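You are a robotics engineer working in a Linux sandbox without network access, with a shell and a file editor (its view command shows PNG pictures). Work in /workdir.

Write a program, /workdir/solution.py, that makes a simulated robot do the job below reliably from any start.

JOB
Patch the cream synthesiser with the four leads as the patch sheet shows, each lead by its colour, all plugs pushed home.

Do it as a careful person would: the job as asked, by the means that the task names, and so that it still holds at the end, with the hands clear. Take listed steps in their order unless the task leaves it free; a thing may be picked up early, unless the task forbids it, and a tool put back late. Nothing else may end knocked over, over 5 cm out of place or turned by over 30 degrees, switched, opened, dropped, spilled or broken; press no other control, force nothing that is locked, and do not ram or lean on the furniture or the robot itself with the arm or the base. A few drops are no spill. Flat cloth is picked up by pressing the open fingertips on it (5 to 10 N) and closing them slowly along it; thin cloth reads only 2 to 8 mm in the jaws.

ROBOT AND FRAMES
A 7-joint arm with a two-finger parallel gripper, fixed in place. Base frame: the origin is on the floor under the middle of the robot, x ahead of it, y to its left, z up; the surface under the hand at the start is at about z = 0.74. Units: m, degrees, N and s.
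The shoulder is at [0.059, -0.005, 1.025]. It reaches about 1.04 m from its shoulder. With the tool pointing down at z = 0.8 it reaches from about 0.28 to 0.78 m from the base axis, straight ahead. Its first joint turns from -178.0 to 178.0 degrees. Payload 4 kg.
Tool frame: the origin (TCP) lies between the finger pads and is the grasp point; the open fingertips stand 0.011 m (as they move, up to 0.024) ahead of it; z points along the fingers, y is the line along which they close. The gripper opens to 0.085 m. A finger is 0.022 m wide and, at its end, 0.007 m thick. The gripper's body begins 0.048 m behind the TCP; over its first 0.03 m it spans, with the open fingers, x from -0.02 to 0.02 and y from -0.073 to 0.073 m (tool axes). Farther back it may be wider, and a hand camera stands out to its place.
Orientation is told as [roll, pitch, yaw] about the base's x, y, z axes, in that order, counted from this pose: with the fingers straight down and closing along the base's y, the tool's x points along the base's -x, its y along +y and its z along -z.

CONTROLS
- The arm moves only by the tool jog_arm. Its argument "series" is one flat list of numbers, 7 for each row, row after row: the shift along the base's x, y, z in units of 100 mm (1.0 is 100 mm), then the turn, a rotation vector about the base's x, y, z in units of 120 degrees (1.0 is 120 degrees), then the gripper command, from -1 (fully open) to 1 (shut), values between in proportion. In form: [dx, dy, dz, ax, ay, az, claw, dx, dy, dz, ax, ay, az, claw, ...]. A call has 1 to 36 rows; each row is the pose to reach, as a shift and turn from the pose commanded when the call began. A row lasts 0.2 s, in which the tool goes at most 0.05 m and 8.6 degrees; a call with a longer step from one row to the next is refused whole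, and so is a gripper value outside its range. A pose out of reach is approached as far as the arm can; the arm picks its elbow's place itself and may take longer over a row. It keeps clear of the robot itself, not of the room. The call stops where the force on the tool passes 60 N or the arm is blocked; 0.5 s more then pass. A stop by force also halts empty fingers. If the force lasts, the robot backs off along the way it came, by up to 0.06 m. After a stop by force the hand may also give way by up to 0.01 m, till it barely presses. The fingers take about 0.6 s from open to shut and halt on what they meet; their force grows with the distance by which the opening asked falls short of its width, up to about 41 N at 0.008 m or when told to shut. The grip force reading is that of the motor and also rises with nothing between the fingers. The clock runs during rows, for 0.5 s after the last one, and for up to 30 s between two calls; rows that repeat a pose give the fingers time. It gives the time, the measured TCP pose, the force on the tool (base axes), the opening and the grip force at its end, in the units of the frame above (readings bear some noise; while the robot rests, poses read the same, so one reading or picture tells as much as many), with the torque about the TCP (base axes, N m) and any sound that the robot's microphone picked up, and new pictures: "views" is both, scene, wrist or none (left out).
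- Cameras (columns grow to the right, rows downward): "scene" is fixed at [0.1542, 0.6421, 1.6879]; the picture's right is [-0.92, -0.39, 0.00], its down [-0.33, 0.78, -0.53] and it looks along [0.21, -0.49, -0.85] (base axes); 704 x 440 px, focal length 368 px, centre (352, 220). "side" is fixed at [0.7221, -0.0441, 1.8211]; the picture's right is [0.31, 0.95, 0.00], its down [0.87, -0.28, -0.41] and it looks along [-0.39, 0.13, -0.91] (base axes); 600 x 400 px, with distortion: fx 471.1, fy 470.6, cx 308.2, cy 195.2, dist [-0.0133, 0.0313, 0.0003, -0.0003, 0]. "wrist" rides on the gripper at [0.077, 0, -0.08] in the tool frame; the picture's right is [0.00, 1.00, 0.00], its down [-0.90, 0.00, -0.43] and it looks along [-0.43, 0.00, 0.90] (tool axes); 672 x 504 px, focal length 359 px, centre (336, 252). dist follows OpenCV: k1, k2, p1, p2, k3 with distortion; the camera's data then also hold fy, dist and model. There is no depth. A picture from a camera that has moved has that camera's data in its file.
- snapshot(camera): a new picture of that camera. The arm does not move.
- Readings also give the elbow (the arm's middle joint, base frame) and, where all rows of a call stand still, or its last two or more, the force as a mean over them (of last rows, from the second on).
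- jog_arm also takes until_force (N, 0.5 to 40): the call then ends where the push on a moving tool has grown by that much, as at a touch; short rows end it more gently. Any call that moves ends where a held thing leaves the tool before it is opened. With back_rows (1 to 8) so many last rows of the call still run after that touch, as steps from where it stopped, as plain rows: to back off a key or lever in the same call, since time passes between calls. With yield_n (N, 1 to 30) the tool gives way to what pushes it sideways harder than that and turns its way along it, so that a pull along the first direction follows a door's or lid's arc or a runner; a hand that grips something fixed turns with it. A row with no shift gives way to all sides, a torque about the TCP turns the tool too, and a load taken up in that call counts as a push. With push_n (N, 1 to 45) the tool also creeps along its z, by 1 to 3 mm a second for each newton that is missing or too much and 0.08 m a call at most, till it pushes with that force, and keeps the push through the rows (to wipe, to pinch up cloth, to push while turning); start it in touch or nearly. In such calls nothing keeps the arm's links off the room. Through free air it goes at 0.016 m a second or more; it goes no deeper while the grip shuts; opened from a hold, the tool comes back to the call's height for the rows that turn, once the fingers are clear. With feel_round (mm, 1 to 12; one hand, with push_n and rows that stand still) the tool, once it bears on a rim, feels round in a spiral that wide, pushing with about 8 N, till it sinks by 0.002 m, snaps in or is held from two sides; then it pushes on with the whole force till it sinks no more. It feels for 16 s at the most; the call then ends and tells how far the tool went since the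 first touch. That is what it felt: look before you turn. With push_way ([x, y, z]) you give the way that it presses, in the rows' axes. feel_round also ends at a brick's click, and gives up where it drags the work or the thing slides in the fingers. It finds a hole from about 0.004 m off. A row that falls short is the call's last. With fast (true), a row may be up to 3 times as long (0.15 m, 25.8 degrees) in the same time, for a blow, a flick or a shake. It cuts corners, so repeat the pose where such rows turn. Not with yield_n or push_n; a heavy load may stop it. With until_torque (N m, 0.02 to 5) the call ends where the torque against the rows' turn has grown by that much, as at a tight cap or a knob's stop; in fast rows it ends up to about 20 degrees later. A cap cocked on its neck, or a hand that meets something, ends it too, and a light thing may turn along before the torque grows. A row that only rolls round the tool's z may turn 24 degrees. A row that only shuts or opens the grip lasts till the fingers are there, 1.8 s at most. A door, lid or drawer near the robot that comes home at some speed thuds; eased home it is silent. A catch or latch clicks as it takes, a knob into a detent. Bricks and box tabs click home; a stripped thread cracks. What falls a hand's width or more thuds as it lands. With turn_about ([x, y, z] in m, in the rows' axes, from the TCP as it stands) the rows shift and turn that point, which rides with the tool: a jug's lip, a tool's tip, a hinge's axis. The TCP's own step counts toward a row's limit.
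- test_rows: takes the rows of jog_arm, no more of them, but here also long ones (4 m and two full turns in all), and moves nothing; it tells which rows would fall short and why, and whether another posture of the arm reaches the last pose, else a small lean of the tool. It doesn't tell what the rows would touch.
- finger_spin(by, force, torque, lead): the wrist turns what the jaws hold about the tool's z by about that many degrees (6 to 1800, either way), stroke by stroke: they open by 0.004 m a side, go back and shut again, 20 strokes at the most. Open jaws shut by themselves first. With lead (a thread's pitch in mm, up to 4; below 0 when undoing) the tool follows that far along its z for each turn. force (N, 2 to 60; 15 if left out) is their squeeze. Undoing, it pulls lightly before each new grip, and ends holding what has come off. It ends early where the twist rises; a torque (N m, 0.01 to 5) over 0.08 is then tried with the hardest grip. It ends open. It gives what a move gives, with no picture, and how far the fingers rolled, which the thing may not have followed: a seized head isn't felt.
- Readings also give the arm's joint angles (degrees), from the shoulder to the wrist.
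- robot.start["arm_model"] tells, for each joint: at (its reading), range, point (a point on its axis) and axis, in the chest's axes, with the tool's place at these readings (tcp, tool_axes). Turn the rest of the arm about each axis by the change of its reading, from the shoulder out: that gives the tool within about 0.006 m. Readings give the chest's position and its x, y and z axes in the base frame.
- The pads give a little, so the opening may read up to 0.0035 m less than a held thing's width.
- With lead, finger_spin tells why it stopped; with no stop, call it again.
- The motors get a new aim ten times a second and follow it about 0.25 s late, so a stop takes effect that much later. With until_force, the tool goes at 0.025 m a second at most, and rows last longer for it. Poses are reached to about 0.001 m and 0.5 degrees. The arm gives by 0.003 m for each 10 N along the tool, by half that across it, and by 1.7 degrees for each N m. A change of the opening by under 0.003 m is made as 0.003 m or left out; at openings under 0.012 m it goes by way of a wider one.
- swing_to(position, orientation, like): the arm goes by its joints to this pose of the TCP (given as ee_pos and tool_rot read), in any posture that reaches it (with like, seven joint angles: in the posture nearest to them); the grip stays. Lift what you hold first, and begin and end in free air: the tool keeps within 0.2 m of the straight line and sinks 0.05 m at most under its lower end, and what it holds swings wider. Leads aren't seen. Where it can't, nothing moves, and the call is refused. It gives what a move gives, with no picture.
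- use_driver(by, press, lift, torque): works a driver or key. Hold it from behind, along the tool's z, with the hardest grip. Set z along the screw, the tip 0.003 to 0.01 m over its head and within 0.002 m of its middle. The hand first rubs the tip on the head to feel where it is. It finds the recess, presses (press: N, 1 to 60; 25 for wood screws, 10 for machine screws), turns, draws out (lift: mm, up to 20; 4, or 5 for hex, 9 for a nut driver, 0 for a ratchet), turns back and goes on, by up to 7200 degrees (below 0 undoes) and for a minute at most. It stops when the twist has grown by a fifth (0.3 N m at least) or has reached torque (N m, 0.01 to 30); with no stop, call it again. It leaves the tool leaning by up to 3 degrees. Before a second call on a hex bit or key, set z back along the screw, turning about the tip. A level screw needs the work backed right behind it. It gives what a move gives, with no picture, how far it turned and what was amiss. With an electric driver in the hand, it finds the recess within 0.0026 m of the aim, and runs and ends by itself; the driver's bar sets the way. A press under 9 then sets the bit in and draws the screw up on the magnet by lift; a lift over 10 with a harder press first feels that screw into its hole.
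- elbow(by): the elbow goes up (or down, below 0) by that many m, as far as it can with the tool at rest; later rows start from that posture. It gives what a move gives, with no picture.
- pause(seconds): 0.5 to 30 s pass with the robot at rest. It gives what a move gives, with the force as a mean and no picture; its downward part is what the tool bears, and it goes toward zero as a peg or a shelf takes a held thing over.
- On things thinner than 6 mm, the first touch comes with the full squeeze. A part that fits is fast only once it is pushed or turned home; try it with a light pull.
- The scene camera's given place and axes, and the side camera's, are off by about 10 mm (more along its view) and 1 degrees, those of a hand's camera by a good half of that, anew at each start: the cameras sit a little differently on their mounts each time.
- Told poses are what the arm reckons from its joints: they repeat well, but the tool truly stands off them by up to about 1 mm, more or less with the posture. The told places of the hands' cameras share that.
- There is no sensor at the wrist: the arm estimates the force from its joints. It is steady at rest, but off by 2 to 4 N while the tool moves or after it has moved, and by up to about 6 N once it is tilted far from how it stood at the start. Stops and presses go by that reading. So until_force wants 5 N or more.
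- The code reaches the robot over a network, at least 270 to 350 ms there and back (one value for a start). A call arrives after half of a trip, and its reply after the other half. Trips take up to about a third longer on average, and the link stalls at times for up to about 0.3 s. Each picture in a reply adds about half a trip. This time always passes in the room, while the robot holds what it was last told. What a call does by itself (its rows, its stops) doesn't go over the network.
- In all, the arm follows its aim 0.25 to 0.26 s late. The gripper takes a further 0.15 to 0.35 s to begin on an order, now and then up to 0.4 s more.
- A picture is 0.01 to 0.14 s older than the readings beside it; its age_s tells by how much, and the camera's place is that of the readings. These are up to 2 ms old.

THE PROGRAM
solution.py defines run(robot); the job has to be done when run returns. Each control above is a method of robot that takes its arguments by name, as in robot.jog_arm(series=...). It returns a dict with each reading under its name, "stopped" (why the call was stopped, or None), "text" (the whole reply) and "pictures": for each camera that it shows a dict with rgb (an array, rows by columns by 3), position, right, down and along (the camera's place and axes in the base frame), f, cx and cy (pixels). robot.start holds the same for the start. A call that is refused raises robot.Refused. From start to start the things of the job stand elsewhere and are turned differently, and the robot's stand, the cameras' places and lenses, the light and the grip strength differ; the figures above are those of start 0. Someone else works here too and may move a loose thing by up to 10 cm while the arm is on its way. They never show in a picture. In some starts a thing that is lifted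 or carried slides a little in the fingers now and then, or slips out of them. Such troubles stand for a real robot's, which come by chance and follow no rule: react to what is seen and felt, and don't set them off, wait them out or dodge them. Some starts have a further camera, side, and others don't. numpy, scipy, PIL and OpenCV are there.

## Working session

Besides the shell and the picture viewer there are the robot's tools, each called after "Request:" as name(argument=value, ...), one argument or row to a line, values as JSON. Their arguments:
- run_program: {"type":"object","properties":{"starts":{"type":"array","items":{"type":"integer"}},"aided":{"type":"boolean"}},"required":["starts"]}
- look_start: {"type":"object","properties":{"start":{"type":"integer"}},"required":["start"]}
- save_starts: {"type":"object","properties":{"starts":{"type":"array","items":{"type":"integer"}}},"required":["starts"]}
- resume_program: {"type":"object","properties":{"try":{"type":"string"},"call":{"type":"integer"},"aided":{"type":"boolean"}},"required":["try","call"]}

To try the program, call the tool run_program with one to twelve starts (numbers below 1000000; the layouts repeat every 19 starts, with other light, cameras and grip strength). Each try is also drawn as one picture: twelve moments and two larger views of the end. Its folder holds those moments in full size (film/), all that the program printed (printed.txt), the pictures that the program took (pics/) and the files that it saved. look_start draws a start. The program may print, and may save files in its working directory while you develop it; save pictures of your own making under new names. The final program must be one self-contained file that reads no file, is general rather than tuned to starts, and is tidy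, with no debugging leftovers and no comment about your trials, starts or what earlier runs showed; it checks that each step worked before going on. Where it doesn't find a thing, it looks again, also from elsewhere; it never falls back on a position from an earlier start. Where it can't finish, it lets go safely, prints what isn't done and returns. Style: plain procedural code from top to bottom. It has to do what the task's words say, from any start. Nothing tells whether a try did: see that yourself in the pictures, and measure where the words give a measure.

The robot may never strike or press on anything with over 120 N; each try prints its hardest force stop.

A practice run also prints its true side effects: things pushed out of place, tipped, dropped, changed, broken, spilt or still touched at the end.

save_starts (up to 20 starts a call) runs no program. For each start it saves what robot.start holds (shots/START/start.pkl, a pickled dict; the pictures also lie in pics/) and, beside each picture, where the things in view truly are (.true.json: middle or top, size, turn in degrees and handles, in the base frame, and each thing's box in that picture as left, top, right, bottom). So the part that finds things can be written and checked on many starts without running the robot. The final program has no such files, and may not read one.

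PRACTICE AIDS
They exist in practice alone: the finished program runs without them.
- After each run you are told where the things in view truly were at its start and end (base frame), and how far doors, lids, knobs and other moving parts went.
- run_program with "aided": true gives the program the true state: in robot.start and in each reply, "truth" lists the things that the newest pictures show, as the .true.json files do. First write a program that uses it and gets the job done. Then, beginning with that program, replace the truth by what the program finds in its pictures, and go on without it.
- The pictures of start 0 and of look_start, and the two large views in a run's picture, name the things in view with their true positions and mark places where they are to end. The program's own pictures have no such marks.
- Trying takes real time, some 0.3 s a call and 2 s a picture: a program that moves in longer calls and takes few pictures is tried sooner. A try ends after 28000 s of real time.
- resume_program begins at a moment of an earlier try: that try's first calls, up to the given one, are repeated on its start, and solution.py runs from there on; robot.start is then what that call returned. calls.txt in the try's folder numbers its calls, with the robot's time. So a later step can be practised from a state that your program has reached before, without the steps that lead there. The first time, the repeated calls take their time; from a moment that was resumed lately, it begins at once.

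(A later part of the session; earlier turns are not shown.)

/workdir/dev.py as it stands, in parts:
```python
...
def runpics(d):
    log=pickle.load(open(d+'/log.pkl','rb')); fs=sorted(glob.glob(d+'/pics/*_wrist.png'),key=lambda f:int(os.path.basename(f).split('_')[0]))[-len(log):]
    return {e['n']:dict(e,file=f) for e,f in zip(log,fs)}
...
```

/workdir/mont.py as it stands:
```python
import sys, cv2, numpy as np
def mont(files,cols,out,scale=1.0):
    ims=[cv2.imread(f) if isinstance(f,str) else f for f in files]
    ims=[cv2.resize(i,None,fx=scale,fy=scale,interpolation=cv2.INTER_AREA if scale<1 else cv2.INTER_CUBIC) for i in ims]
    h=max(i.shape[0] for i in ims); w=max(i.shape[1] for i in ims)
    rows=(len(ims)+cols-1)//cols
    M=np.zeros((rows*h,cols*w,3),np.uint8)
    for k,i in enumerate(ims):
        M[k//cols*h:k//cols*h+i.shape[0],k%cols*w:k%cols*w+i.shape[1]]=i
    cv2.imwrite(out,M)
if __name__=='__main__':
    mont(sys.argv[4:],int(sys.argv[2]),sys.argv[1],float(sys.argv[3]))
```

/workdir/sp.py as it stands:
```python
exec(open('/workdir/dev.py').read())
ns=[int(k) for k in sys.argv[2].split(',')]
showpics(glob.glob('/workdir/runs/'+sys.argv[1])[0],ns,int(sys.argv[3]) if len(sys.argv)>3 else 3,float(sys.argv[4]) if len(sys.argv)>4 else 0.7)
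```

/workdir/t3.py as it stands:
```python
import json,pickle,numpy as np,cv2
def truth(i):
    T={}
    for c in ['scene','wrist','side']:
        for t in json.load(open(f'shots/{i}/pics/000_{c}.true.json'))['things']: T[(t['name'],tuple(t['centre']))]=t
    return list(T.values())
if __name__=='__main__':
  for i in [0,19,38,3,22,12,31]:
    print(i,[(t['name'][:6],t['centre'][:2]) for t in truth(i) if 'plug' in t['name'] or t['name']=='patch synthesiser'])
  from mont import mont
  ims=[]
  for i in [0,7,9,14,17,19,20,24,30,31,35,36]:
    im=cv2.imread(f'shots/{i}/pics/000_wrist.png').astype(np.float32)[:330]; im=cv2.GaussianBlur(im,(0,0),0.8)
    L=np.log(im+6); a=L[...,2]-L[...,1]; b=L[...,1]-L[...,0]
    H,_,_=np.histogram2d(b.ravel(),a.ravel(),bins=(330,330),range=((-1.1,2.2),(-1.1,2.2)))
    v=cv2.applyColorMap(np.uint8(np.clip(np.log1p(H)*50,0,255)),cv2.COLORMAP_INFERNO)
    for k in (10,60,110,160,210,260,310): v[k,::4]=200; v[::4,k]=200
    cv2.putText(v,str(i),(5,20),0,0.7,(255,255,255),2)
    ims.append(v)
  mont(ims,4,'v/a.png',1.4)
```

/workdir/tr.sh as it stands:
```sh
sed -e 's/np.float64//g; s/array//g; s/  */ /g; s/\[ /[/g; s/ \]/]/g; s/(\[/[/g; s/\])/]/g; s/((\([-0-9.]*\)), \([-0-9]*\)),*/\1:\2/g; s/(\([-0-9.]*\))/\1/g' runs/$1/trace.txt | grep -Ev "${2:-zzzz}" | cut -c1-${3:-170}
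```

Request:
run_program(
  starts=[19,20,21,22,23,25,26,28,29,30,31,36],
  aided=true,
)

```text
start 19: the program ran to its end; ended at 1500 s after 606 calls; force stops 0; side effects: none; picture: runs/018_start19/film.png
truly, at the start (base frame, m): red patch lead middle [0.457, 0.488, 0.744]; red patch plug middle [0.344, 0.418, 0.747], turned 119.0 degrees; red patch plug middle [0.328, 0.455, 0.747], turned -72.0 degrees; blue patch lead middle [0.427, -0.17, 0.744]; blue patch plug middle [0.297, -0.196, 0.747], turned 102.0 degrees; blue patch plug middle [0.295, -0.156, 0.747], turned -94.0 degrees; yellow patch lead middle [0.444, -0.246, 0.744]; yellow patch plug middle [0.313, -0.276, 0.747], turned 106.0 degrees; yellow patch plug middle [0.31, -0.236, 0.747], turned -96.0 degrees; green patch lead middle [0.441, -0.321, 0.744]; green patch plug middle [0.311, -0.351, 0.747], turned 103.0 degrees; green patch plug middle [0.308, -0.311, 0.747], turned -101.0 degrees; patch synthesiser amplifier knob middle [0.463, -0.07, 0.807], turned to 135.0 degrees (shut 0.0, open 270.0); patch synthesiser modulator knob middle [0.473, 0.014, 0.807], turned to 135.0 degrees (shut 0.0, open 270.0)
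truly, at the end (base frame, m): red patch lead middle [0.471, 0.102, 0.83]; red patch plug middle [0.448, 0.188, 0.805], turned -74.0 degrees; red patch plug middle [0.438, 0.104, 0.805], turned 103.0 degrees; blue patch lead middle [0.426, 0.032, 0.842]; blue patch plug middle [0.418, -0.065, 0.805], turned 90.0 degrees; blue patch plug middle [0.394, 0.109, 0.805], turned -176.0 degrees; yellow patch lead middle [0.403, -0.031, 0.838]; yellow patch plug middle [0.33, -0.055, 0.805], turned 102.0 degrees; yellow patch plug middle [0.428, 0.02, 0.805], turned 33.0 degrees; green patch lead middle [0.348, 0.097, 0.927]; green patch plug middle [0.35, 0.114, 0.805], turned -155.0 degrees; green patch plug middle [0.384, 0.025, 0.805], turned 90.0 degrees
truly, parts that move: patch synthesiser amplifier knob turns from 0 (shut) to 270 (open) degrees: 135 at the start, 135 to 135 on the way, 135 at the end; patch synthesiser modulator knob turns from 0 (shut) to 270 (open) degrees: 135 at the start, 135 to 135 on the way, 135 at the end; patch synthesiser filter knob turns from 0 (shut) to 270 (open) degrees: 135 at the start, 135 to 135 on the way, 135 at the end; patch synthesiser oscillator knob turns from 0 (shut) to 270 (open) degrees: 135 at the start, 135 to 135 on the way, 135 at the end
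All four leads are patched.

start 20: the program ran to its end; ended at 1223 s after 522 calls; force stops 0; side effects: none; picture: runs/018_start20/film.png
truly, at the start (base frame, m): red patch lead middle [0.615, 0.487, 0.744]; red patch plug middle [0.482, 0.477, 0.747], turned 91.0 degrees; red patch plug middle [0.485, 0.517, 0.747], turned -100.0 degrees; blue patch lead middle [0.61, -0.014, 0.744]; blue patch plug middle [0.503, -0.093, 0.747], turned 124.0 degrees; blue patch plug middle [0.484, -0.058, 0.747], turned -68.0 degrees; yellow patch lead middle [0.539, -0.144, 0.744]; yellow patch plug middle [0.407, -0.163, 0.747], turned 96.0 degrees; yellow patch plug middle [0.407, -0.123, 0.747], turned -96.0 degrees; green patch lead middle [0.582, -0.255, 0.744]; green patch plug middle [0.449, -0.248, 0.747], turned 85.0 degrees; green patch plug middle [0.457, -0.209, 0.747], turned -108.0 degrees; patch synthesiser amplifier knob middle [0.619, 0.113, 0.807], turned to 135.0 degrees (shut 0.0, open 270.0); patch synthesiser modulator knob middle [0.608, 0.197, 0.807], turned to 135.0 degrees (shut 0.0, open 270.0); patch synthesiser middle [0.538, 0.231, 0.77], turned -82.0 degrees; patch sheet middle [0.805, 0.072, 0.873], turned -82.0 degrees
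truly, at the end (base frame, m): red patch lead middle [0.594, 0.351, 0.827]; red patch plug middle [0.528, 0.362, 0.805], turned -58.0 degrees; red patch plug middle [0.543, 0.278, 0.805], turned -43.0 degrees; blue patch lead middle [0.569, 0.204, 0.841]; blue patch plug middle [0.573, 0.111, 0.805], turned 108.0 degrees; blue patch plug middle [0.5, 0.27, 0.805], turned -67.0 degrees; yellow patch lead middle [0.546, 0.131, 0.835]; yellow patch plug middle [0.487, 0.095, 0.805], turned 119.0 degrees; yellow patch plug middle [0.558, 0.195, 0.805], turned -30.0 degrees; green patch lead middle [0.543, 0.248, 0.857]; green patch plug middle [0.515, 0.187, 0.805], turned 78.0 degrees; green patch plug middle [0.457, 0.263, 0.805], turned -98.0 degrees
truly, parts that move: patch synthesiser amplifier knob turns from 0 (shut) to 270 (open) degrees: 135 at the start, 135 to 135 on the way, 135 at the end; patch synthesiser modulator knob turns from 0 (shut) to 270 (open) degrees: 135 at the start, 135 to 135 on the way, 135 at the end; patch synthesiser filter knob turns from 0 (shut) to 270 (open) degrees: 135 at the start, 135 to 135 on the way, 135 at the end; patch synthesiser oscillator knob turns from 0 (shut) to 270 (open) degrees: 135 at the start, 135 to 135 on the way, 135 at the end
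All four leads are patched.

start 21: the program ran to its end; ended at 1272 s after 544 calls; force stops 0; side effects: none; picture: runs/018_start21/film.png
truly, at the start (base frame, m): red patch lead middle [0.464, 0.458, 0.744]; red patch plug middle [0.333, 0.483, 0.747], turned 76.0 degrees; red patch plug middle [0.347, 0.521, 0.747], turned -115.0 degrees; blue patch lead middle [0.511, -0.132, 0.744]; blue patch plug middle [0.38, -0.157, 0.747], turned 99.0 degrees; blue patch plug middle [0.379, -0.117, 0.747], turned -94.0 degrees; yellow patch lead middle [0.496, -0.207, 0.744]; yellow patch plug middle [0.364, -0.23, 0.747], turned 110.0 degrees; yellow patch plug middle [0.364, -0.19, 0.747], turned -122.0 degrees; green patch lead middle [0.52, -0.279, 0.744]; green patch plug middle [0.39, -0.308, 0.747], turned 104.0 degrees; green patch plug middle [0.386, -0.268, 0.747], turned -90.0 degrees; patch synthesiser amplifier knob middle [0.546, 0.045, 0.807], turned to 135.0 degrees (shut 0.0, open 270.0); patch synthesiser modulator knob middle [0.524, 0.127, 0.807], turned to 135.0 degrees (shut 0.0, open 270.0); patch synthesiser middle [0.451, 0.152, 0.77], turned -75.0 degrees; patch synthesiser filter knob middle [0.502, 0.209, 0.807], turned to 135.0 degrees (shut 0.0, open 270.0)
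truly, at the end (base frame, m): red patch lead middle [0.392, 0.194, 0.845]; red patch plug middle [0.435, 0.279, 0.805], turned -55.0 degrees; red patch plug middle [0.457, 0.197, 0.805], turned 172.0 degrees; blue patch lead middle [0.476, 0.142, 0.824]; blue patch plug middle [0.415, 0.186, 0.805], turned -103.0 degrees; blue patch plug middle [0.502, 0.033, 0.805], turned 107.0 degrees; yellow patch lead middle [0.483, 0.062, 0.843]; yellow patch plug middle [0.417, 0.01, 0.805], turned 104.0 degrees; yellow patch plug middle [0.48, 0.115, 0.805], turned -32.0 degrees; green patch lead middle [0.375, 0.179, 0.838]; green patch plug middle [0.372, 0.174, 0.805], turned -79.0 degrees; green patch plug middle [0.437, 0.104, 0.805], turned 103.0 degrees
truly, parts that move: patch synthesiser amplifier knob turns from 0 (shut) to 270 (open) degrees: 135 at the start, 135 to 135 on the way, 135 at the end; patch synthesiser modulator knob turns from 0 (shut) to 270 (open) degrees: 135 at the start, 135 to 135 on the way, 135 at the end; patch synthesiser filter knob turns from 0 (shut) to 270 (open) degrees: 135 at the start, 135 to 135 on the way, 135 at the end; patch synthesiser oscillator knob turns from 0 (shut) to 270 (open) degrees: 135 at the start, 135 to 135 on the way, 135 at the end
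All four leads are patched.

start 22: the program ran to its end; ended at 1101 s after 482 calls; force stops 0; side effects: none; picture: runs/018_start22/film.png
truly, at the start (base frame, m): red patch lead middle [0.599, 0.576, 0.744]; red patch plug middle [0.48, 0.516, 0.747], turned 114.0 degrees; red patch plug middle [0.467, 0.554, 0.747], turned -78.0 degrees; blue patch lead middle [0.526, -0.066, 0.744]; blue patch plug middle [0.394, -0.086, 0.747], turned 96.0 degrees; blue patch plug middle [0.394, -0.046, 0.747], turned -96.0 degrees; yellow patch lead middle [0.547, -0.147, 0.744]; yellow patch plug middle [0.416, -0.173, 0.747], turned 99.0 degrees; yellow patch plug middle [0.414, -0.133, 0.747], turned -93.0 degrees; green patch lead middle [0.502, -0.236, 0.744]; green patch plug middle [0.37, -0.259, 0.747], turned 98.0 degrees; green patch plug middle [0.369, -0.219, 0.747], turned -95.0 degrees
truly, at the end (base frame, m): red patch lead middle [0.494, 0.255, 0.832]; red patch plug middle [0.47, 0.237, 0.805], turned -12.0 degrees; red patch plug middle [0.444, 0.318, 0.805], turned -64.0 degrees; blue patch lead middle [0.485, 0.128, 0.829]; blue patch plug middle [0.525, 0.076, 0.805], turned 120.0 degrees; blue patch plug middle [0.429, 0.223, 0.805], turned -55.0 degrees; yellow patch lead middle [0.495, 0.095, 0.83]; yellow patch plug middle [0.441, 0.048, 0.805], turned 119.0 degrees; yellow patch plug middle [0.497, 0.157, 0.805], turned -7.0 degrees; green patch lead middle [0.46, 0.22, 0.892]; green patch plug middle [0.387, 0.209, 0.805], turned 120.0 degrees; green patch plug middle [0.456, 0.143, 0.805], turned 86.0 degrees
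truly, parts that move: patch synthesiser amplifier knob turns from 0 (shut) to 270 (open) degrees: 135 at the start, 135 to 135 on the way, 135 at the end; patch synthesiser filter knob turns from 0 (shut) to 270 (open) degrees: 135 at the start, 135 to 135 on the way, 135 at the end; patch synthesiser modulator knob turns from 0 (shut) to 270 (open) degrees: 135 at the start, 135 to 135 on the way, 135 at the end; patch synthesiser oscillator knob turns from 0 (shut) to 270 (open) degrees: 135 at the start, 135 to 135 on the way, 135 at the end
All four leads are patched.

start 23: the program ran to its end; ended at 1283 s after 540 calls; force stops 0; side effects: none; picture: runs/018_start23/film.png
truly, at the start (base frame, m): red patch lead middle [0.589, 0.421, 0.744]; red patch plug middle [0.46, 0.454, 0.747], turned 73.0 degrees; red patch plug middle [0.476, 0.491, 0.747], turned -119.0 degrees; blue patch lead middle [0.546, -0.139, 0.744]; blue patch plug middle [0.414, -0.162, 0.747], turned 102.0 degrees; blue patch plug middle [0.414, -0.122, 0.747], turned -96.0 degrees; yellow patch lead middle [0.547, -0.21, 0.744]; yellow patch plug middle [0.414, -0.23, 0.747], turned 126.0 degrees; yellow patch plug middle [0.414, -0.19, 0.747], turned -111.0 degrees; green patch lead middle [0.546, -0.281, 0.744]; green patch plug middle [0.414, -0.298, 0.747], turned 98.0 degrees; green patch plug middle [0.414, -0.258, 0.747], turned -101.0 degrees; patch synthesiser filter knob middle [0.585, 0.131, 0.807], turned to 135.0 degrees (shut 0.0, open 270.0); patch synthesiser modulator knob middle [0.559, 0.05, 0.807], turned to 135.0 degrees (shut 0.0, open 270.0); patch synthesiser middle [0.511, 0.11, 0.77], turned -108.0 degrees; patch synthesiser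 oscillator knob middle [0.611, 0.212, 0.807], turned to 135.0 degrees (shut 0.0, open 270.0)
truly, at the end (base frame, m): red patch lead middle [0.614, 0.157, 0.861]; red patch plug middle [0.567, 0.226, 0.805], turned -64.0 degrees; red patch plug middle [0.541, 0.145, 0.805], turned -165.0 degrees; blue patch lead middle [0.544, 0.078, 0.844]; blue patch plug middle [0.499, 0.158, 0.805], turned -174.0 degrees; blue patch plug middle [0.49, -0.017, 0.805], turned -61.0 degrees; yellow patch lead middle [0.474, 0.095, 0.885]; yellow patch plug middle [0.516, 0.064, 0.805], turned 89.0 degrees; yellow patch plug middle [0.406, 0.009, 0.805], turned 109.0 degrees; green patch lead middle [0.409, 0.105, 0.896]; green patch plug middle [0.474, 0.077, 0.805], turned -90.0 degrees; green patch plug middle [0.457, 0.172, 0.805], turned -83.0 degrees
truly, parts that move: patch synthesiser filter knob turns from 0 (shut) to 270 (open) degrees: 135 at the start, 135 to 135 on the way, 135 at the end; patch synthesiser modulator knob turns from 0 (shut) to 270 (open) degrees: 135 at the start, 135 to 135 on the way, 135 at the end; patch synthesiser oscillator knob turns from 0 (shut) to 270 (open) degrees: 135 at the start, 135 to 135 on the way, 135 at the end; patch synthesiser amplifier knob turns from 0 (shut) to 270 (open) degrees: 135 at the start, 135 to 135 on the way, 135 at the end
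All four leads are patched.

start 25: the program ran to its end; ended at 2128 s after 934 calls; force stops 0; side effects: none; picture: runs/018_start25/film.png
truly, at the start (base frame, m): red patch lead middle [0.526, 0.395, 0.744]; red patch plug middle [0.399, 0.435, 0.747], turned -135.0 degrees; red patch plug middle [0.417, 0.471, 0.747], turned -123.0 degrees; blue patch lead middle [0.475, -0.059, 0.744]; blue patch plug middle [0.347, -0.098, 0.747], turned 104.0 degrees; blue patch plug middle [0.341, -0.059, 0.747], turned -87.0 degrees; yellow patch lead middle [0.422, -0.208, 0.744]; yellow patch plug middle [0.29, -0.224, 0.747], turned 99.0 degrees; yellow patch plug middle [0.291, -0.183, 0.747], turned -99.0 degrees; green patch lead middle [0.461, -0.283, 0.744]; green patch plug middle [0.328, -0.296, 0.747], turned 94.0 degrees; green patch plug middle [0.33, -0.256, 0.747], turned -119.0 degrees; patch synthesiser amplifier knob middle [0.547, 0.071, 0.807], turned to 135.0 degrees (shut 0.0, open 270.0); patch synthesiser modulator knob middle [0.527, 0.153, 0.807], turned to 135.0 degrees (shut 0.0, open 270.0); patch sheet middle [0.765, 0.072, 0.873], turned -82.0 degrees; patch synthesiser middle [0.454, 0.179, 0.77], turned -76.0 degrees
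truly, at the end (base frame, m): red patch lead middle [0.467, 0.225, 0.825]; red patch plug middle [0.441, 0.307, 0.805], turned -71.0 degrees; red patch plug middle [0.461, 0.225, 0.805], turned 167.0 degrees; blue patch lead middle [0.466, 0.138, 0.825]; blue patch plug middle [0.503, 0.06, 0.805], turned 100.0 degrees; blue patch plug middle [0.419, 0.214, 0.805], turned 36.0 degrees; yellow patch lead middle [0.475, 0.073, 0.832]; yellow patch plug middle [0.417, 0.038, 0.805], turned 109.0 degrees; yellow patch plug middle [0.482, 0.142, 0.805], turned -31.0 degrees; green patch lead middle [0.42, 0.164, 0.84]; green patch plug middle [0.376, 0.203, 0.809], turned -61.0 degrees; green patch plug middle [0.439, 0.132, 0.805], turned 103.0 degrees
truly, parts that move: patch synthesiser amplifier knob turns from 0 (shut) to 270 (open) degrees: 135 at the start, 135 to 135 on the way, 135 at the end; patch synthesiser modulator knob turns from 0 (shut) to 270 (open) degrees: 135 at the start, 135 to 135 on the way, 135 at the end; patch synthesiser filter knob turns from 0 (shut) to 270 (open) degrees: 135 at the start, 135 to 135 on the way, 135 at the end; patch synthesiser oscillator knob turns from 0 (shut) to 270 (open) degrees: 135 at the start, 135 to 135 on the way, 135 at the end
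All four leads are patched.

start 26: the program ran to its end; ended at 1916 s after 894 calls; force stops 0; side effects: ps yellow a on the floor; ps yellow b on the floor; ps green a on the floor; ps green b on the floor; picture: runs/018_start26/film.png
truly, at the start (base frame, m): red patch lead middle [0.497, 0.423, 0.744]; red patch plug middle [0.367, 0.453, 0.747], turned 74.0 degrees; red patch plug middle [0.382, 0.491, 0.747], turned -117.0 degrees; blue patch lead middle [0.52, -0.123, 0.744]; blue patch plug middle [0.386, -0.116, 0.747], turned 84.0 degrees; blue patch plug middle [0.395, -0.077, 0.747], turned -108.0 degrees; yellow patch lead middle [0.455, -0.209, 0.744]; yellow patch plug middle [0.322, -0.221, 0.747], turned 93.0 degrees; yellow patch plug middle [0.324, -0.181, 0.747], turned -100.0 degrees; green patch lead middle [0.498, -0.288, 0.744]; green patch plug middle [0.365, -0.302, 0.747], turned 95.0 degrees; green patch plug middle [0.367, -0.262, 0.747], turned -99.0 degrees; patch synthesiser oscillator knob middle [0.449, 0.31, 0.807], turned to 135.0 degrees (shut 0.0, open 270.0); patch synthesiser filter knob middle [0.465, 0.226, 0.807], turned to 135.0 degrees (shut 0.0, open 270.0); patch synthesiser middle [0.411, 0.172, 0.77], turned -79.0 degrees; patch synthesiser modulator knob middle [0.482, 0.143, 0.807], turned to 135.0 degrees (shut 0.0, open 270.0)
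truly, at the end (base frame, m): red patch lead middle [0.431, -0.024, 0.832]; red patch plug middle [0.396, -0.029, 0.805], turned -45.0 degrees; red patch plug middle [0.381, 0.055, 0.806], turned -44.0 degrees; blue patch lead middle [0.414, -0.088, 0.837]; blue patch plug middle [0.353, -0.036, 0.805], turned -104.0 degrees; blue patch plug middle [0.425, -0.196, 0.805], turned 118.0 degrees; yellow patch lead middle [0.465, -0.45, 0.004]; yellow patch plug middle [0.478, -0.306, 0.007], turned 4.0 degrees; yellow patch plug middle [0.346, -0.359, 0.008], turned -121.0 degrees; green patch lead middle [0.516, -0.576, 0.004]; green patch plug middle [0.637, -0.447, 0.007], turned -36.0 degrees; green patch plug middle [0.364, -0.487, 0.007], turned -129.0 degrees
truly, parts that move: patch synthesiser oscillator knob turns from 0 (shut) to 270 (open) degrees: 135 at the start, 135 to 135 on the way, 135 at the end; patch synthesiser filter knob turns from 0 (shut) to 270 (open) degrees: 135 at the start, 135 to 135 on the way, 135 at the end; patch synthesiser modulator knob turns from 0 (shut) to 270 (open) degrees: 135 at the start, 135 to 135 on the way, 135 at the end; patch synthesiser amplifier knob turns from 0 (shut) to 270 (open) degrees: 135 at the start, 135 to 135 on the way, 135 at the end
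Not done: a yellow plug isn't in its socket; a yellow plug isn't in its socket; a green plug isn't in its socket; a green plug isn't in its socket

start 28: the program ran to its end; ended at 1215 s after 509 calls; force stops 0; side effects: none; picture: runs/018_start28/film.png
truly, at the start (base frame, m): red patch lead middle [0.538, 0.442, 0.744]; red patch plug middle [0.406, 0.427, 0.747], turned 93.0 degrees; red patch plug middle [0.407, 0.468, 0.747], turned -98.0 degrees; blue patch lead middle [0.465, -0.139, 0.744]; blue patch plug middle [0.333, -0.154, 0.747], turned 97.0 degrees; blue patch plug middle [0.334, -0.114, 0.747], turned -98.0 degrees; yellow patch lead middle [0.453, -0.216, 0.744]; yellow patch plug middle [0.32, -0.227, 0.747], turned 93.0 degrees; yellow patch plug middle [0.323, -0.187, 0.747], turned -105.0 degrees; green patch lead middle [0.446, -0.307, 0.744]; green patch plug middle [0.313, -0.305, 0.747], turned 91.0 degrees; green patch plug middle [0.32, -0.266, 0.747], turned -106.0 degrees; patch synthesiser amplifier knob middle [0.503, -0.03, 0.807], turned to 135.0 degrees (shut 0.0, open 270.0); patch synthesiser modulator knob middle [0.508, 0.055, 0.807], turned to 135.0 degrees (shut 0.0, open 270.0); patch synthesiser middle [0.447, 0.101, 0.77], turned -94.0 degrees; patch synthesiser filter knob middle [0.514, 0.139, 0.807], turned to 135.0 degrees (shut 0.0, open 270.0)
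truly, at the end (base frame, m): red patch lead middle [0.491, 0.15, 0.826]; red patch plug middle [0.468, 0.143, 0.805], turned -75.0 degrees; red patch plug middle [0.474, 0.227, 0.805], turned -65.0 degrees; blue patch lead middle [0.435, 0.057, 0.827]; blue patch plug middle [0.457, -0.027, 0.805], turned 61.0 degrees; blue patch plug middle [0.424, 0.145, 0.805], turned 26.0 degrees; yellow patch lead middle [0.44, 0.013, 0.829]; yellow patch plug middle [0.369, -0.021, 0.805], turned 110.0 degrees; yellow patch plug middle [0.463, 0.058, 0.805], turned 32.0 degrees; green patch lead middle [0.401, 0.16, 0.837]; green patch plug middle [0.38, 0.148, 0.806], turned -134.0 degrees; green patch plug middle [0.419, 0.061, 0.805], turned 102.0 degrees
truly, parts that move: patch synthesiser amplifier knob turns from 0 (shut) to 270 (open) degrees: 135 at the start, 135 to 135 on the way, 135 at the end; patch synthesiser modulator knob turns from 0 (shut) to 270 (open) degrees: 135 at the start, 135 to 135 on the way, 135 at the end; patch synthesiser filter knob turns from 0 (shut) to 270 (open) degrees: 135 at the start, 135 to 135 on the way, 135 at the end; patch synthesiser oscillator knob turns from 0 (shut) to 270 (open) degrees: 135 at the start, 135 to 135 on the way, 135 at the end
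All four leads are patched.

start 29: the program ran to its end; ended at 1709 s after 820 calls; force stops 0; side effects: none; picture: runs/018_start29/film.png
truly, at the start (base frame, m): red patch lead middle [0.448, 0.562, 0.744]; red patch plug middle [0.318, 0.532, 0.747], turned 100.0 degrees; red patch plug middle [0.315, 0.572, 0.747], turned -91.0 degrees; blue patch lead middle [0.49, -0.004, 0.744]; blue patch plug middle [0.361, -0.036, 0.747], turned 102.0 degrees; blue patch plug middle [0.357, 0.004, 0.747], turned -90.0 degrees; yellow patch lead middle [0.439, -0.088, 0.744]; yellow patch plug middle [0.307, -0.109, 0.747], turned 97.0 degrees; yellow patch plug middle [0.307, -0.069, 0.747], turned -96.0 degrees; green patch lead middle [0.448, -0.203, 0.744]; green patch plug middle [0.314, -0.206, 0.747], turned 90.0 degrees; green patch plug middle [0.32, -0.166, 0.747], turned -104.0 degrees; patch synthesiser amplifier knob middle [0.492, 0.1, 0.807], turned to 135.0 degrees (shut 0.0, open 270.0); patch synthesiser modulator knob middle [0.487, 0.185, 0.807], turned to 135.0 degrees (shut 0.0, open 270.0)
truly, at the end (base frame, m): red patch lead middle [0.494, 0.314, 0.833]; red patch plug middle [0.437, 0.267, 0.805], turned 118.0 degrees; red patch plug middle [0.432, 0.352, 0.805], turned -63.0 degrees; blue patch lead middle [0.489, 0.053, 0.787]; blue patch plug middle [0.446, 0.097, 0.805], turned 64.0 degrees; blue patch plug middle [0.344, 0.024, 0.747], turned -81.0 degrees; yellow patch lead middle [0.419, 0.145, 0.83]; yellow patch plug middle [0.358, 0.093, 0.805], turned 128.0 degrees; yellow patch plug middle [0.441, 0.182, 0.805], turned 24.0 degrees; green patch lead middle [0.371, 0.213, 0.824]; green patch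 plug middle [0.397, 0.18, 0.805], turned 117.0 degrees; green patch plug middle [0.349, 0.262, 0.806], turned 101.0 degrees
truly, parts that move: patch synthesiser amplifier knob turns from 0 (shut) to 270 (open) degrees: 135 at the start, 135 to 135 on the way, 135 at the end; patch synthesiser modulator knob turns from 0 (shut) to 270 (open) degrees: 135 at the start, 135 to 135 on the way, 135 at the end; patch synthesiser filter knob turns from 0 (shut) to 270 (open) degrees: 135 at the start, 135 to 135 on the way, 135 at the end; patch synthesiser oscillator knob turns from 0 (shut) to 270 (open) degrees: 135 at the start, 135 to 135 on the way, 135 at the end
Not done: a blue plug isn't in its socket

start 30: the program ran to its end; ended at 1172 s after 506 calls; force stops 0; side effects: none; picture: runs/018_start30/film.png
truly, at the start (base frame, m): red patch lead middle [0.529, 0.524, 0.744]; red patch plug middle [0.414, 0.457, 0.747], turned 117.0 degrees; red patch plug middle [0.399, 0.495, 0.747], turned -74.0 degrees; blue patch lead middle [0.524, -0.079, 0.744]; blue patch plug middle [0.408, -0.143, 0.747], turned -165.0 degrees; blue patch plug middle [0.394, -0.106, 0.747], turned -76.0 degrees; yellow patch lead middle [0.43, -0.194, 0.744]; yellow patch plug middle [0.296, -0.188, 0.747], turned 86.0 degrees; yellow patch plug middle [0.304, -0.148, 0.747], turned -158.0 degrees; green patch lead middle [0.522, -0.29, 0.744]; green patch plug middle [0.389, -0.294, 0.747], turned 90.0 degrees; green patch plug middle [0.394, -0.254, 0.747], turned -104.0 degrees; patch synthesiser amplifier knob middle [0.516, 0.051, 0.807], turned to 135.0 degrees (shut 0.0, open 270.0); patch synthesiser modulator knob middle [0.491, 0.132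, 0.807], turned to 135.0 degrees (shut 0.0, open 270.0); patch sheet middle [0.734, 0.084, 0.873], turned -84.0 degrees; patch synthesiser middle [0.417, 0.154, 0.77], turned -73.0 degrees
truly, at the end (base frame, m): red patch lead middle [0.389, 0.186, 0.837]; red patch plug middle [0.422, 0.2, 0.805], turned -34.0 degrees; red patch plug middle [0.397, 0.281, 0.805], turned -49.0 degrees; blue patch lead middle [0.445, 0.146, 0.832]; blue patch plug middle [0.38, 0.187, 0.805], turned -104.0 degrees; blue patch plug middle [0.472, 0.037, 0.805], turned 133.0 degrees; yellow patch lead middle [0.372, 0.106, 0.846]; yellow patch plug middle [0.447, 0.118, 0.805], turned -129.0 degrees; yellow patch plug middle [0.388, 0.011, 0.805], turned 97.0 degrees; green patch lead middle [0.343, 0.179, 0.837]; green patch plug middle [0.338, 0.174, 0.805], turned -72.0 degrees; green patch plug middle [0.405, 0.106, 0.805], turned 131.0 degrees
truly, parts that move: patch synthesiser amplifier knob turns from 0 (shut) to 270 (open) degrees: 135 at the start, 135 to 135 on the way, 135 at the end; patch synthesiser modulator knob turns from 0 (shut) to 270 (open) degrees: 135 at the start, 135 to 135 on the way, 135 at the end; patch synthesiser filter knob turns from 0 (shut) to 270 (open) degrees: 135 at the start, 135 to 135 on the way, 135 at the end; patch synthesiser oscillator knob turns from 0 (shut) to 270 (open) degrees: 135 at the start, 135 to 135 on the way, 135 at the end
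All four leads are patched.

start 31: the program ran to its end; ended at 1572 s after 712 calls; force stops 0; side effects: none; picture: runs/018_start31/film.png
truly, at the start (base frame, m): red patch lead middle [0.592, 0.576, 0.744]; red patch plug middle [0.467, 0.531, 0.747], turned 107.0 degrees; red patch plug middle [0.459, 0.57, 0.747], turned -84.0 degrees; blue patch lead middle [0.499, 0.024, 0.744]; blue patch plug middle [0.384, -0.044, 0.747], turned 118.0 degrees; blue patch plug middle [0.369, -0.007, 0.747], turned -74.0 degrees; yellow patch lead middle [0.496, -0.104, 0.744]; yellow patch plug middle [0.364, -0.13, 0.747], turned 117.0 degrees; yellow patch plug middle [0.364, -0.09, 0.747], turned -98.0 degrees; green patch lead middle [0.474, -0.176, 0.744]; green patch plug middle [0.344, -0.204, 0.747], turned 106.0 degrees; green patch plug middle [0.34, -0.164, 0.747], turned -96.0 degrees
truly, at the end (base frame, m): red patch lead middle [0.516, 0.35, 0.834]; red patch plug middle [0.565, 0.364, 0.805], turned -40.0 degrees; red patch plug middle [0.536, 0.285, 0.805], turned -51.0 degrees; blue patch lead middle [0.455, 0.225, 0.845]; blue patch plug middle [0.477, 0.125, 0.805], turned 101.0 degrees; blue patch plug middle [0.494, 0.3, 0.805], turned 149.0 degrees; yellow patch lead middle [0.427, 0.244, 0.876]; yellow patch plug middle [0.506, 0.205, 0.805], turned 150.0 degrees; yellow patch plug middle [0.394, 0.156, 0.805], turned 106.0 degrees; green patch lead middle [0.413, 0.226, 0.877]; green patch plug middle [0.465, 0.22, 0.805], turned 84.0 degrees; green patch plug middle [0.453, 0.315, 0.805], turned -68.0 degrees
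truly, parts that move: patch synthesiser amplifier knob turns from 0 (shut) to 270 (open) degrees: 135 at the start, 135 to 135 on the way, 135 at the end; patch synthesiser modulator knob turns from 0 (shut) to 270 (open) degrees: 135 at the start, 135 to 135 on the way, 135 at the end; patch synthesiser filter knob turns from 0 (shut) to 270 (open) degrees: 135 at the start, 135 to 135 on the way, 135 at the end; patch synthesiser oscillator knob turns from 0 (shut) to 270 (open) degrees: 135 at the start, 135 to 135 on the way, 135 at the end
All four leads are patched.

start 36: the program ran to its end; ended at 1193 s after 546 calls; force stops 0; side effects: none; picture: runs/018_start36/film.png
truly, at the start (base frame, m): red patch lead middle [0.476, 0.434, 0.744]; red patch plug middle [0.351, 0.479, 0.747], turned 67.0 degrees; red patch plug middle [0.37, 0.515, 0.747], turned -124.0 degrees; blue patch lead middle [0.43, -0.153, 0.746]; blue patch plug middle [0.296, -0.155, 0.747], turned 82.0 degrees; blue patch plug middle [0.304, -0.115, 0.747], turned -138.0 degrees; yellow patch lead middle [0.522, -0.206, 0.745]; yellow patch plug middle [0.39, -0.229, 0.747], turned -98.0 degrees; yellow patch plug middle [0.39, -0.189, 0.747], turned 94.0 degrees; green patch lead middle [0.464, -0.267, 0.744]; green patch plug middle [0.339, -0.309, 0.747], turned -153.0 degrees; green patch plug middle [0.33, -0.27, 0.747], turned 107.0 degrees; patch synthesiser amplifier knob middle [0.489, -0.012, 0.807], turned to 135.0 degrees (shut 0.0, open 270.0); patch synthesiser modulator knob middle [0.497, 0.072, 0.807], turned to 135.0 degrees (shut 0.0, open 270.0)
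truly, at the end (base frame, m): red patch lead middle [0.489, 0.188, 0.831]; red patch plug middle [0.46, 0.162, 0.805], turned -76.0 degrees; red patch plug middle [0.469, 0.246, 0.805], turned -64.0 degrees; blue patch lead middle [0.434, 0.07, 0.825]; blue patch plug middle [0.443, -0.007, 0.805], turned 102.0 degrees; blue patch plug middle [0.416, 0.166, 0.805], turned 95.0 degrees; yellow patch lead middle [0.442, 0.03, 0.85]; yellow patch plug middle [0.451, 0.077, 0.806], turned 123.0 degrees; yellow patch plug middle [0.355, 0.001, 0.805], turned 56.0 degrees; green patch lead middle [0.412, 0.127, 0.848]; green patch plug middle [0.372, 0.171, 0.805], turned -135.0 degrees; green patch plug middle [0.408, 0.082, 0.805], turned 108.0 degrees
truly, parts that move: patch synthesiser amplifier knob turns from 0 (shut) to 270 (open) degrees: 135 at the start, 135 to 135 on the way, 135 at the end; patch synthesiser modulator knob turns from 0 (shut) to 270 (open) degrees: 135 at the start, 135 to 135 on the way, 135 at the end; patch synthesiser filter knob turns from 0 (shut) to 270 (open) degrees: 135 at the start, 135 to 135 on the way, 135 at the end; patch synthesiser oscillator knob turns from 0 (shut) to 270 (open) degrees: 135 at the start, 135 to 135 on the way, 135 at the end
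All four leads are patched.
```

```bash
cd /workdir; sh tr.sh 018_start26 'hold|holes|offset|again|aim|entered|gripped|lifted|carried True|TEXT None|stops so far|swept|wires|leant|slid|pushed True' 150 | head -70
```

```text
28 71 known [0.4096 0.1708 0.7976 -1.3762] [0.0005 -0.0003 0.0067 -0.01 0.0009 -0.008] {'red': [(0, 0), (1, 0)], 'blue': [(1, 1), (3, 0)], 'yellow': [
36 85 survey blue [([0.3948, -0.1188, 0.7471], [-0.97, 0.22, -0.03], 0.74), ([0.4033, -0.0793, 0.7471], [-0.98, 0.22, -0.03], 0.73)]
36 85 plan 2.1196 (50, False, 0, 0.046) 0.024 False (3, 0) [4. 63. 36. 72. -20. 101. -159.]
76 184 survey blue [([0.4143, -0.0853, 0.7468], [-0.78, -0.62, -0.01], 0.8)]
76 184 plan 2.7145 (0, False, 0, 0.046) 0.024 True (1, 1) [-13. 27. 2. 120. -3. 32. -124.]
131 320 survey red [([0.375 , 0.4488, 0.7469], [-0.93, 0.37, -0.02], 0.81), ([0.39 , 0.4861, 0.747], [-0.93, 0.36, -0.02], 0.8)]
131 320 plan 1.2618 (55, False, 0, 0.046) 0.024 False (0, 0) [30. 77. -13. 36. -31. 99. 126.]
171 416 survey red [([0.3676, 0.4319, 0.7468], [-0.85, 0.53, -0.01], 0.87)]
171 416 plan 2.1225 (15, False, 0, 0.046) 0.024 True (1, 0) [44. 45. -2. 84. -15. 55. 111.]
193 468 NOFOLLOW [1.8 -1.4 0.7]
212 520 survey red [([0.4066, 0.46 , 0.7475], [-0.47, 0.88, -0.06], 0.82)]
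212 520 plan 1.864 (15, False, 0, 0.046) 0.024 True (1, 0) [51. 45. 8. 82. -21. 51. 86.]
230 564 NOFOLLOW [1.6 -0.8 -0.6]
242 600 REFUSED swing_to it found no way there; nothing moved
259 638 survey red [([0.3868, 0.4946, 0.7489], [-0.45, 0.88, -0.13], 0.83)]
259 638 plan 1.6502 (50, False, 0, 0.046) 0.024 False (1, 0) [30. 50. -7. 91. -54. 48. 123.]
279 686 MOVED 0.24788858 False [-0.0229 -0.0855 0. 0.1047]
281 689 MOVED 0.2464847 False [-0.0218 -0.0821 0. 0.0785]
283 692 MOVED 0.23049685 False [-0.0133 -0.0844 0. 0.1571]
285 695 MOVED 0.2468411 False [-0.0012 -0.0862 0. 0.0785]
288 698 GIVEUP 0.0137
298 725 REFUSED swing_to it found no way there; nothing moved
298 725 REFUSED swing_to it found no way there; nothing moved
298 725 REFUSED swing_to it found no way there; nothing moved
298 725 REFUSED swing_to it found no way there; nothing moved
298 725 REFUSED swing_to it found no way there; nothing moved
298 725 REFUSED swing_to it found no way there; nothing moved
298 725 REFUSED swing_to it found no way there; nothing moved
298 725 REFUSED swing_to it found no way there; nothing moved
298 725 REFUSED swing_to it found no way there; nothing moved
298 725 REFUSED swing_to it found no way there; nothing moved
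298 725 REFUSED swing_to it found no way there; nothing moved
303 745 MOVED 0.36045876 True [0.0342 0.0923 0. -0.4403]
317 777 survey red [([0.409 , 0.3679, 0.7475], [-0.58, 0.81, -0.03], 0.82)]
317 777 plan 1.334 (55, False, 0, 0.046) 0.024 False (1, 0) [8. 57. -15. 89. -43. 64. 138.]
351 858 REFUSED swing_to it found no way there; nothing moved
351 858 REFUSED swing_to it found no way there; nothing moved
416 992 survey yellow []
416 992 NOPLAN
468 1088 survey green []
468 1088 NOPLAN
481 1120 inspect 5 [((3, 0), 0.0, 0.6528), ((1, 1), 0.0, 0.7039), ((0, 0), 0.0, 0.6906), ((1, 0), 0.0, 0.6959)]
543 1239 survey yellow []
543 1239 NOPLAN
598 1339 survey green []
598 1339 NOPLAN
611 1372 inspect 5 [((3, 0), 0.0, 0.6524), ((1, 1), 0.0, 0.7088), ((0, 0), 0.0, 0.6913), ((1, 0), 0.0, 0.7025)]
674 1497 survey yellow []
674 1497 NOPLAN
726 1596 survey green []
726 1596 NOPLAN
739 1630 inspect 5 [((3, 0), 0.0, 0.6524), ((1, 1), 0.0, 0.6998), ((0, 0), -0.0005, 0.6884), ((1, 0), 0.0, 0.6954)]
801 1748 survey yellow []
801 1748 NOPLAN
853 1844 survey green []
853 1844 NOPLAN
866 1878 inspect 5 [((3, 0), 0.0005, 0.6515), ((1, 1), 0.0, 0.7066), ((0, 0), 0.0, 0.6962), ((1, 0), 0.0, 0.698)]
877 1907 inspect 5 [((3, 0), 0.001, 0.6503), ((1, 1), 0.0, 0.7025), ((0, 0), 0.0015, 0.6894), ((1, 0), 0.0, 0.6963)]
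```

View /workdir/runs/018_start26/film.png

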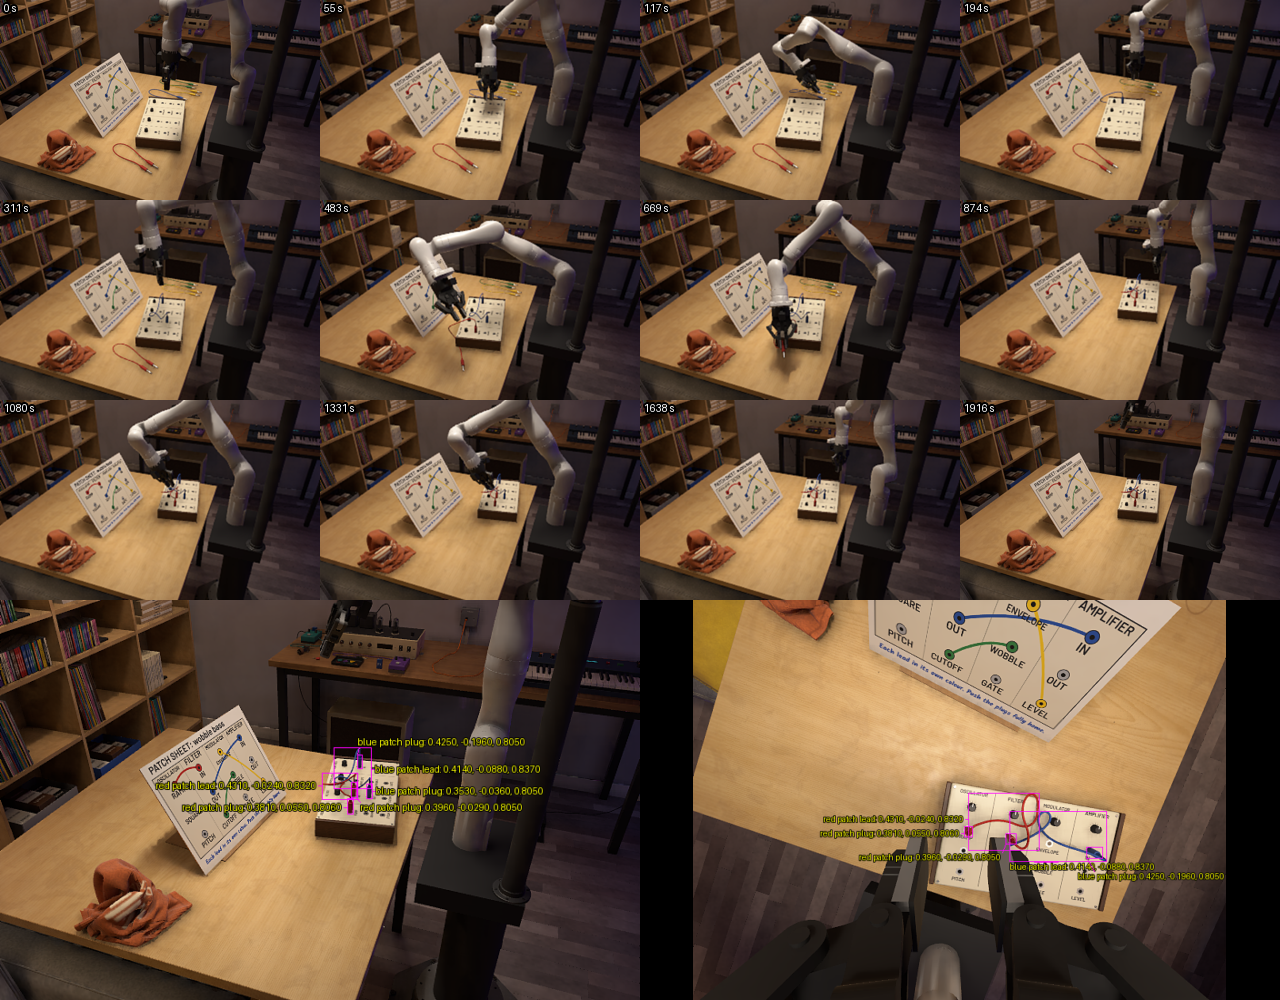

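```bash
cd /workdir; sh tr.sh 018_start26 'zzz' 130 | awk '$1>=268 && $1<=290'; sed -n 272,292p runs/018_start26/calls.txt | tr '\n' ';'; cat > t38.py <<'E'
from dev import *
P=runpics('runs/018_start26'); ims=[]
for n in [k for k in P if 270<=k<=290]:
    e=P[n]; t=[t for t in e['truth'] if t['name']=='patch synthesiser']
    print(n,e['tcp'],e['W']['synth'],[(x['centre'],x['yaw']) for x in t], np.degrees(e['q']).round())
    im=cv2.imread(e['file']); cv2.putText(im,'%d'%(n),(5,22),0,0.8,(255,0,255),2); ims.append(im)
mont(ims,3,'v/a.png',0.7)
E
python3 t38.py
```

```text
269 665 hold 0.8955 [0.0299 0. 0.0586] 48.6865
279 686 hold 0.8314 [0.0307 0.0009 0.0587] 48.6091
279 686 MOVED 0.24788858 False [-0.0229 -0.0855 0. 0.1047]
279 686 holes 3 True
279 686 offset [0.0004 -0.0005 0.] 3
279 686 aim [0.0264 0.0883 0.0532] 0.5803
281 689 hold 0.8676 [0.0309 0.0003 0.0586] 48.6471
281 689 MOVED 0.2464847 False [-0.0218 -0.0821 0. 0.0785]
281 689 holes 2 False
281 689 offset [0.0009 -0.0006 0.] 2
281 689 aim [0.0235 0.0857 0.0532] 0.0711
283 692 hold 0.8606 [0.0322 0.0005 0.0582] 46.7639
283 692 MOVED 0.23049685 False [-0.0133 -0.0844 0. 0.1571]
283 692 holes 2 False
283 692 offset [-0.0002 0.0005 0.] 2
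283 692 aim [0.0202 0.0863 0.0535] 0.9238
284 695 TEXT None : thud
285 695 hold 0.8748 [0.0326 0.0003 0.0576] 46.5217
285 695 MOVED 0.2468411 False [-0.0012 -0.0862 0. 0.0785]
285 695 holes 2 False
285 695 offset [-0.0002 0.0003 0.] 2
285 695 aim [0.0044 0.089 0.0538] 0.5882
287 698 hold 0.8653 [0.0315 0.0008 0.0582] 46.8916
287 698 holes 0 False
288 698 GIVEUP 0.0137
290 708 TEXT None : thud, thud
272 673.4 s swing_to;273 675.3 s swing_to;274 677.4 s swing_to;275 679.4 s swing_to;276 681.4 s swing_to;277 683.5 s swing_to;278 685.5 s swing_to;279 685.9 s snapshot;280 688.7 s swing_to;281 689.2 s snapshot;282 691.6 s swing_to;283 692.0 s snapshot;284 694.6 s swing_to;285 695.0 s snapshot;286 698.0 s swing_to;287 698.3 s snapshot;288 699.6 s snapshot;289 703.7 s swing_to;290 707.5 s swing_to;291 710.4 s jog_arm;292 712.6 s jog_arm;279 [0.4325 0.2112 0.9149] [ 0.4096  0.1708  0.7976 -1.3762] [([0.389, 0.086, 0.77], -73.0)] [ 13.  45.   4.  79. -28.  90. -31.]
281 [0.4025 0.1238 0.915 ] [ 0.3868  0.0852  0.7976 -1.2715] [([0.369, 0.005, 0.77], -67.0)] [  1.  37.   5.  95. -29.  83. -28.]
283 [0.3769 0.0412 0.9157] [ 0.365   0.0031  0.7976 -1.1929] [([0.353, -0.08, 0.77], -59.0)] [ -9.  36.   6.  98. -23.  84. -20.]
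285 [ 0.3589 -0.04    0.9158] [ 0.3517 -0.0812  0.7976 -1.0359] [([0.352, -0.165, 0.77], -54.0)] [-13.  39.   6.  93. -11.  91.  -7.]
287 [ 0.3559 -0.1167  0.9147] [ 0.3504 -0.1674  0.7976 -0.9573] [([0.359, -0.237, 0.772], -52.0)] [-12.  41.   2.  88.   8.  93.  11.]
288 [ 0.3559 -0.1167  0.9147] [ 0.3504 -0.1674  0.7976 -0.9573] [([0.359, -0.237, 0.772], -52.0)] [-12.  41.   2.  88.   8.  93.  11.]
```

View /workdir/v/a.png

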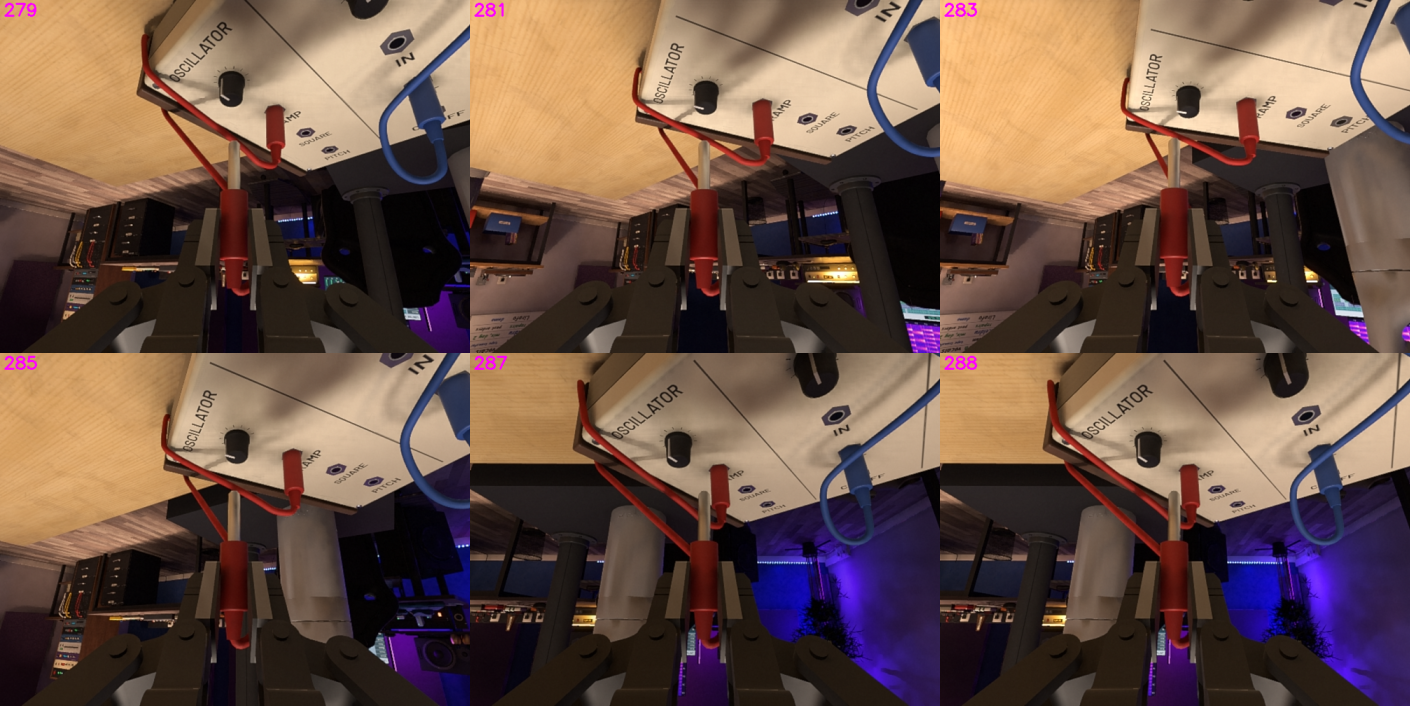

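```bash
cd /workdir; sh tr.sh 018_start26 'zzz' 130 | awk '$1>=171 && $1<=268' | grep -v wires; python3 sp.py 018_start26 171,193,212,230,259,269 3 0.8
```

```text
171 416 survey red [([0.3676, 0.4319, 0.7468], [-0.85, 0.53, -0.01], 0.87)]
171 416 plan 2.1225 (15, False, 0, 0.046) 0.024 True (1, 0) [44. 45. -2. 84. -15. 55. 111.]
175 433 again 0.8594 1.0 0.8442
178 441 gripped 0.0139 [2.8 0. -1.]
183 454 carried True 0.0139
190 465 slid [-0.0113 0.0027 -0.0023]
192 468 slid [-0.0109 0.0019 0.0003]
193 468 NOFOLLOW [1.8 -1.4 0.7]
212 520 survey red [([0.4066, 0.46 , 0.7475], [-0.47, 0.88, -0.06], 0.82)]
212 520 plan 1.864 (15, False, 0, 0.046) 0.024 True (1, 0) [51. 45. 8. 82. -21. 51. 86.]
216 536 again 0.8791 1.0 0.8151
219 543 gripped 0.0137 [-0.2 0.6 -0.9]
222 553 carried True 0.0137
229 564 slid [-0.0105 0.0025 -0.0016]
230 564 NOFOLLOW [1.6 -0.8 -0.6]
242 600 REFUSED swing_to it found no way there; nothing moved
259 638 survey red [([0.3868, 0.4946, 0.7489], [-0.45, 0.88, -0.13], 0.83)]
259 638 plan 1.6502 (50, False, 0, 0.046) 0.024 False (1, 0) [30. 50. -7. 91. -54. 48. 123.]
264 654 again 0.9167 1.0 0.8218
267 662 gripped 0.0137 [2.3 0.2 0.3]
```

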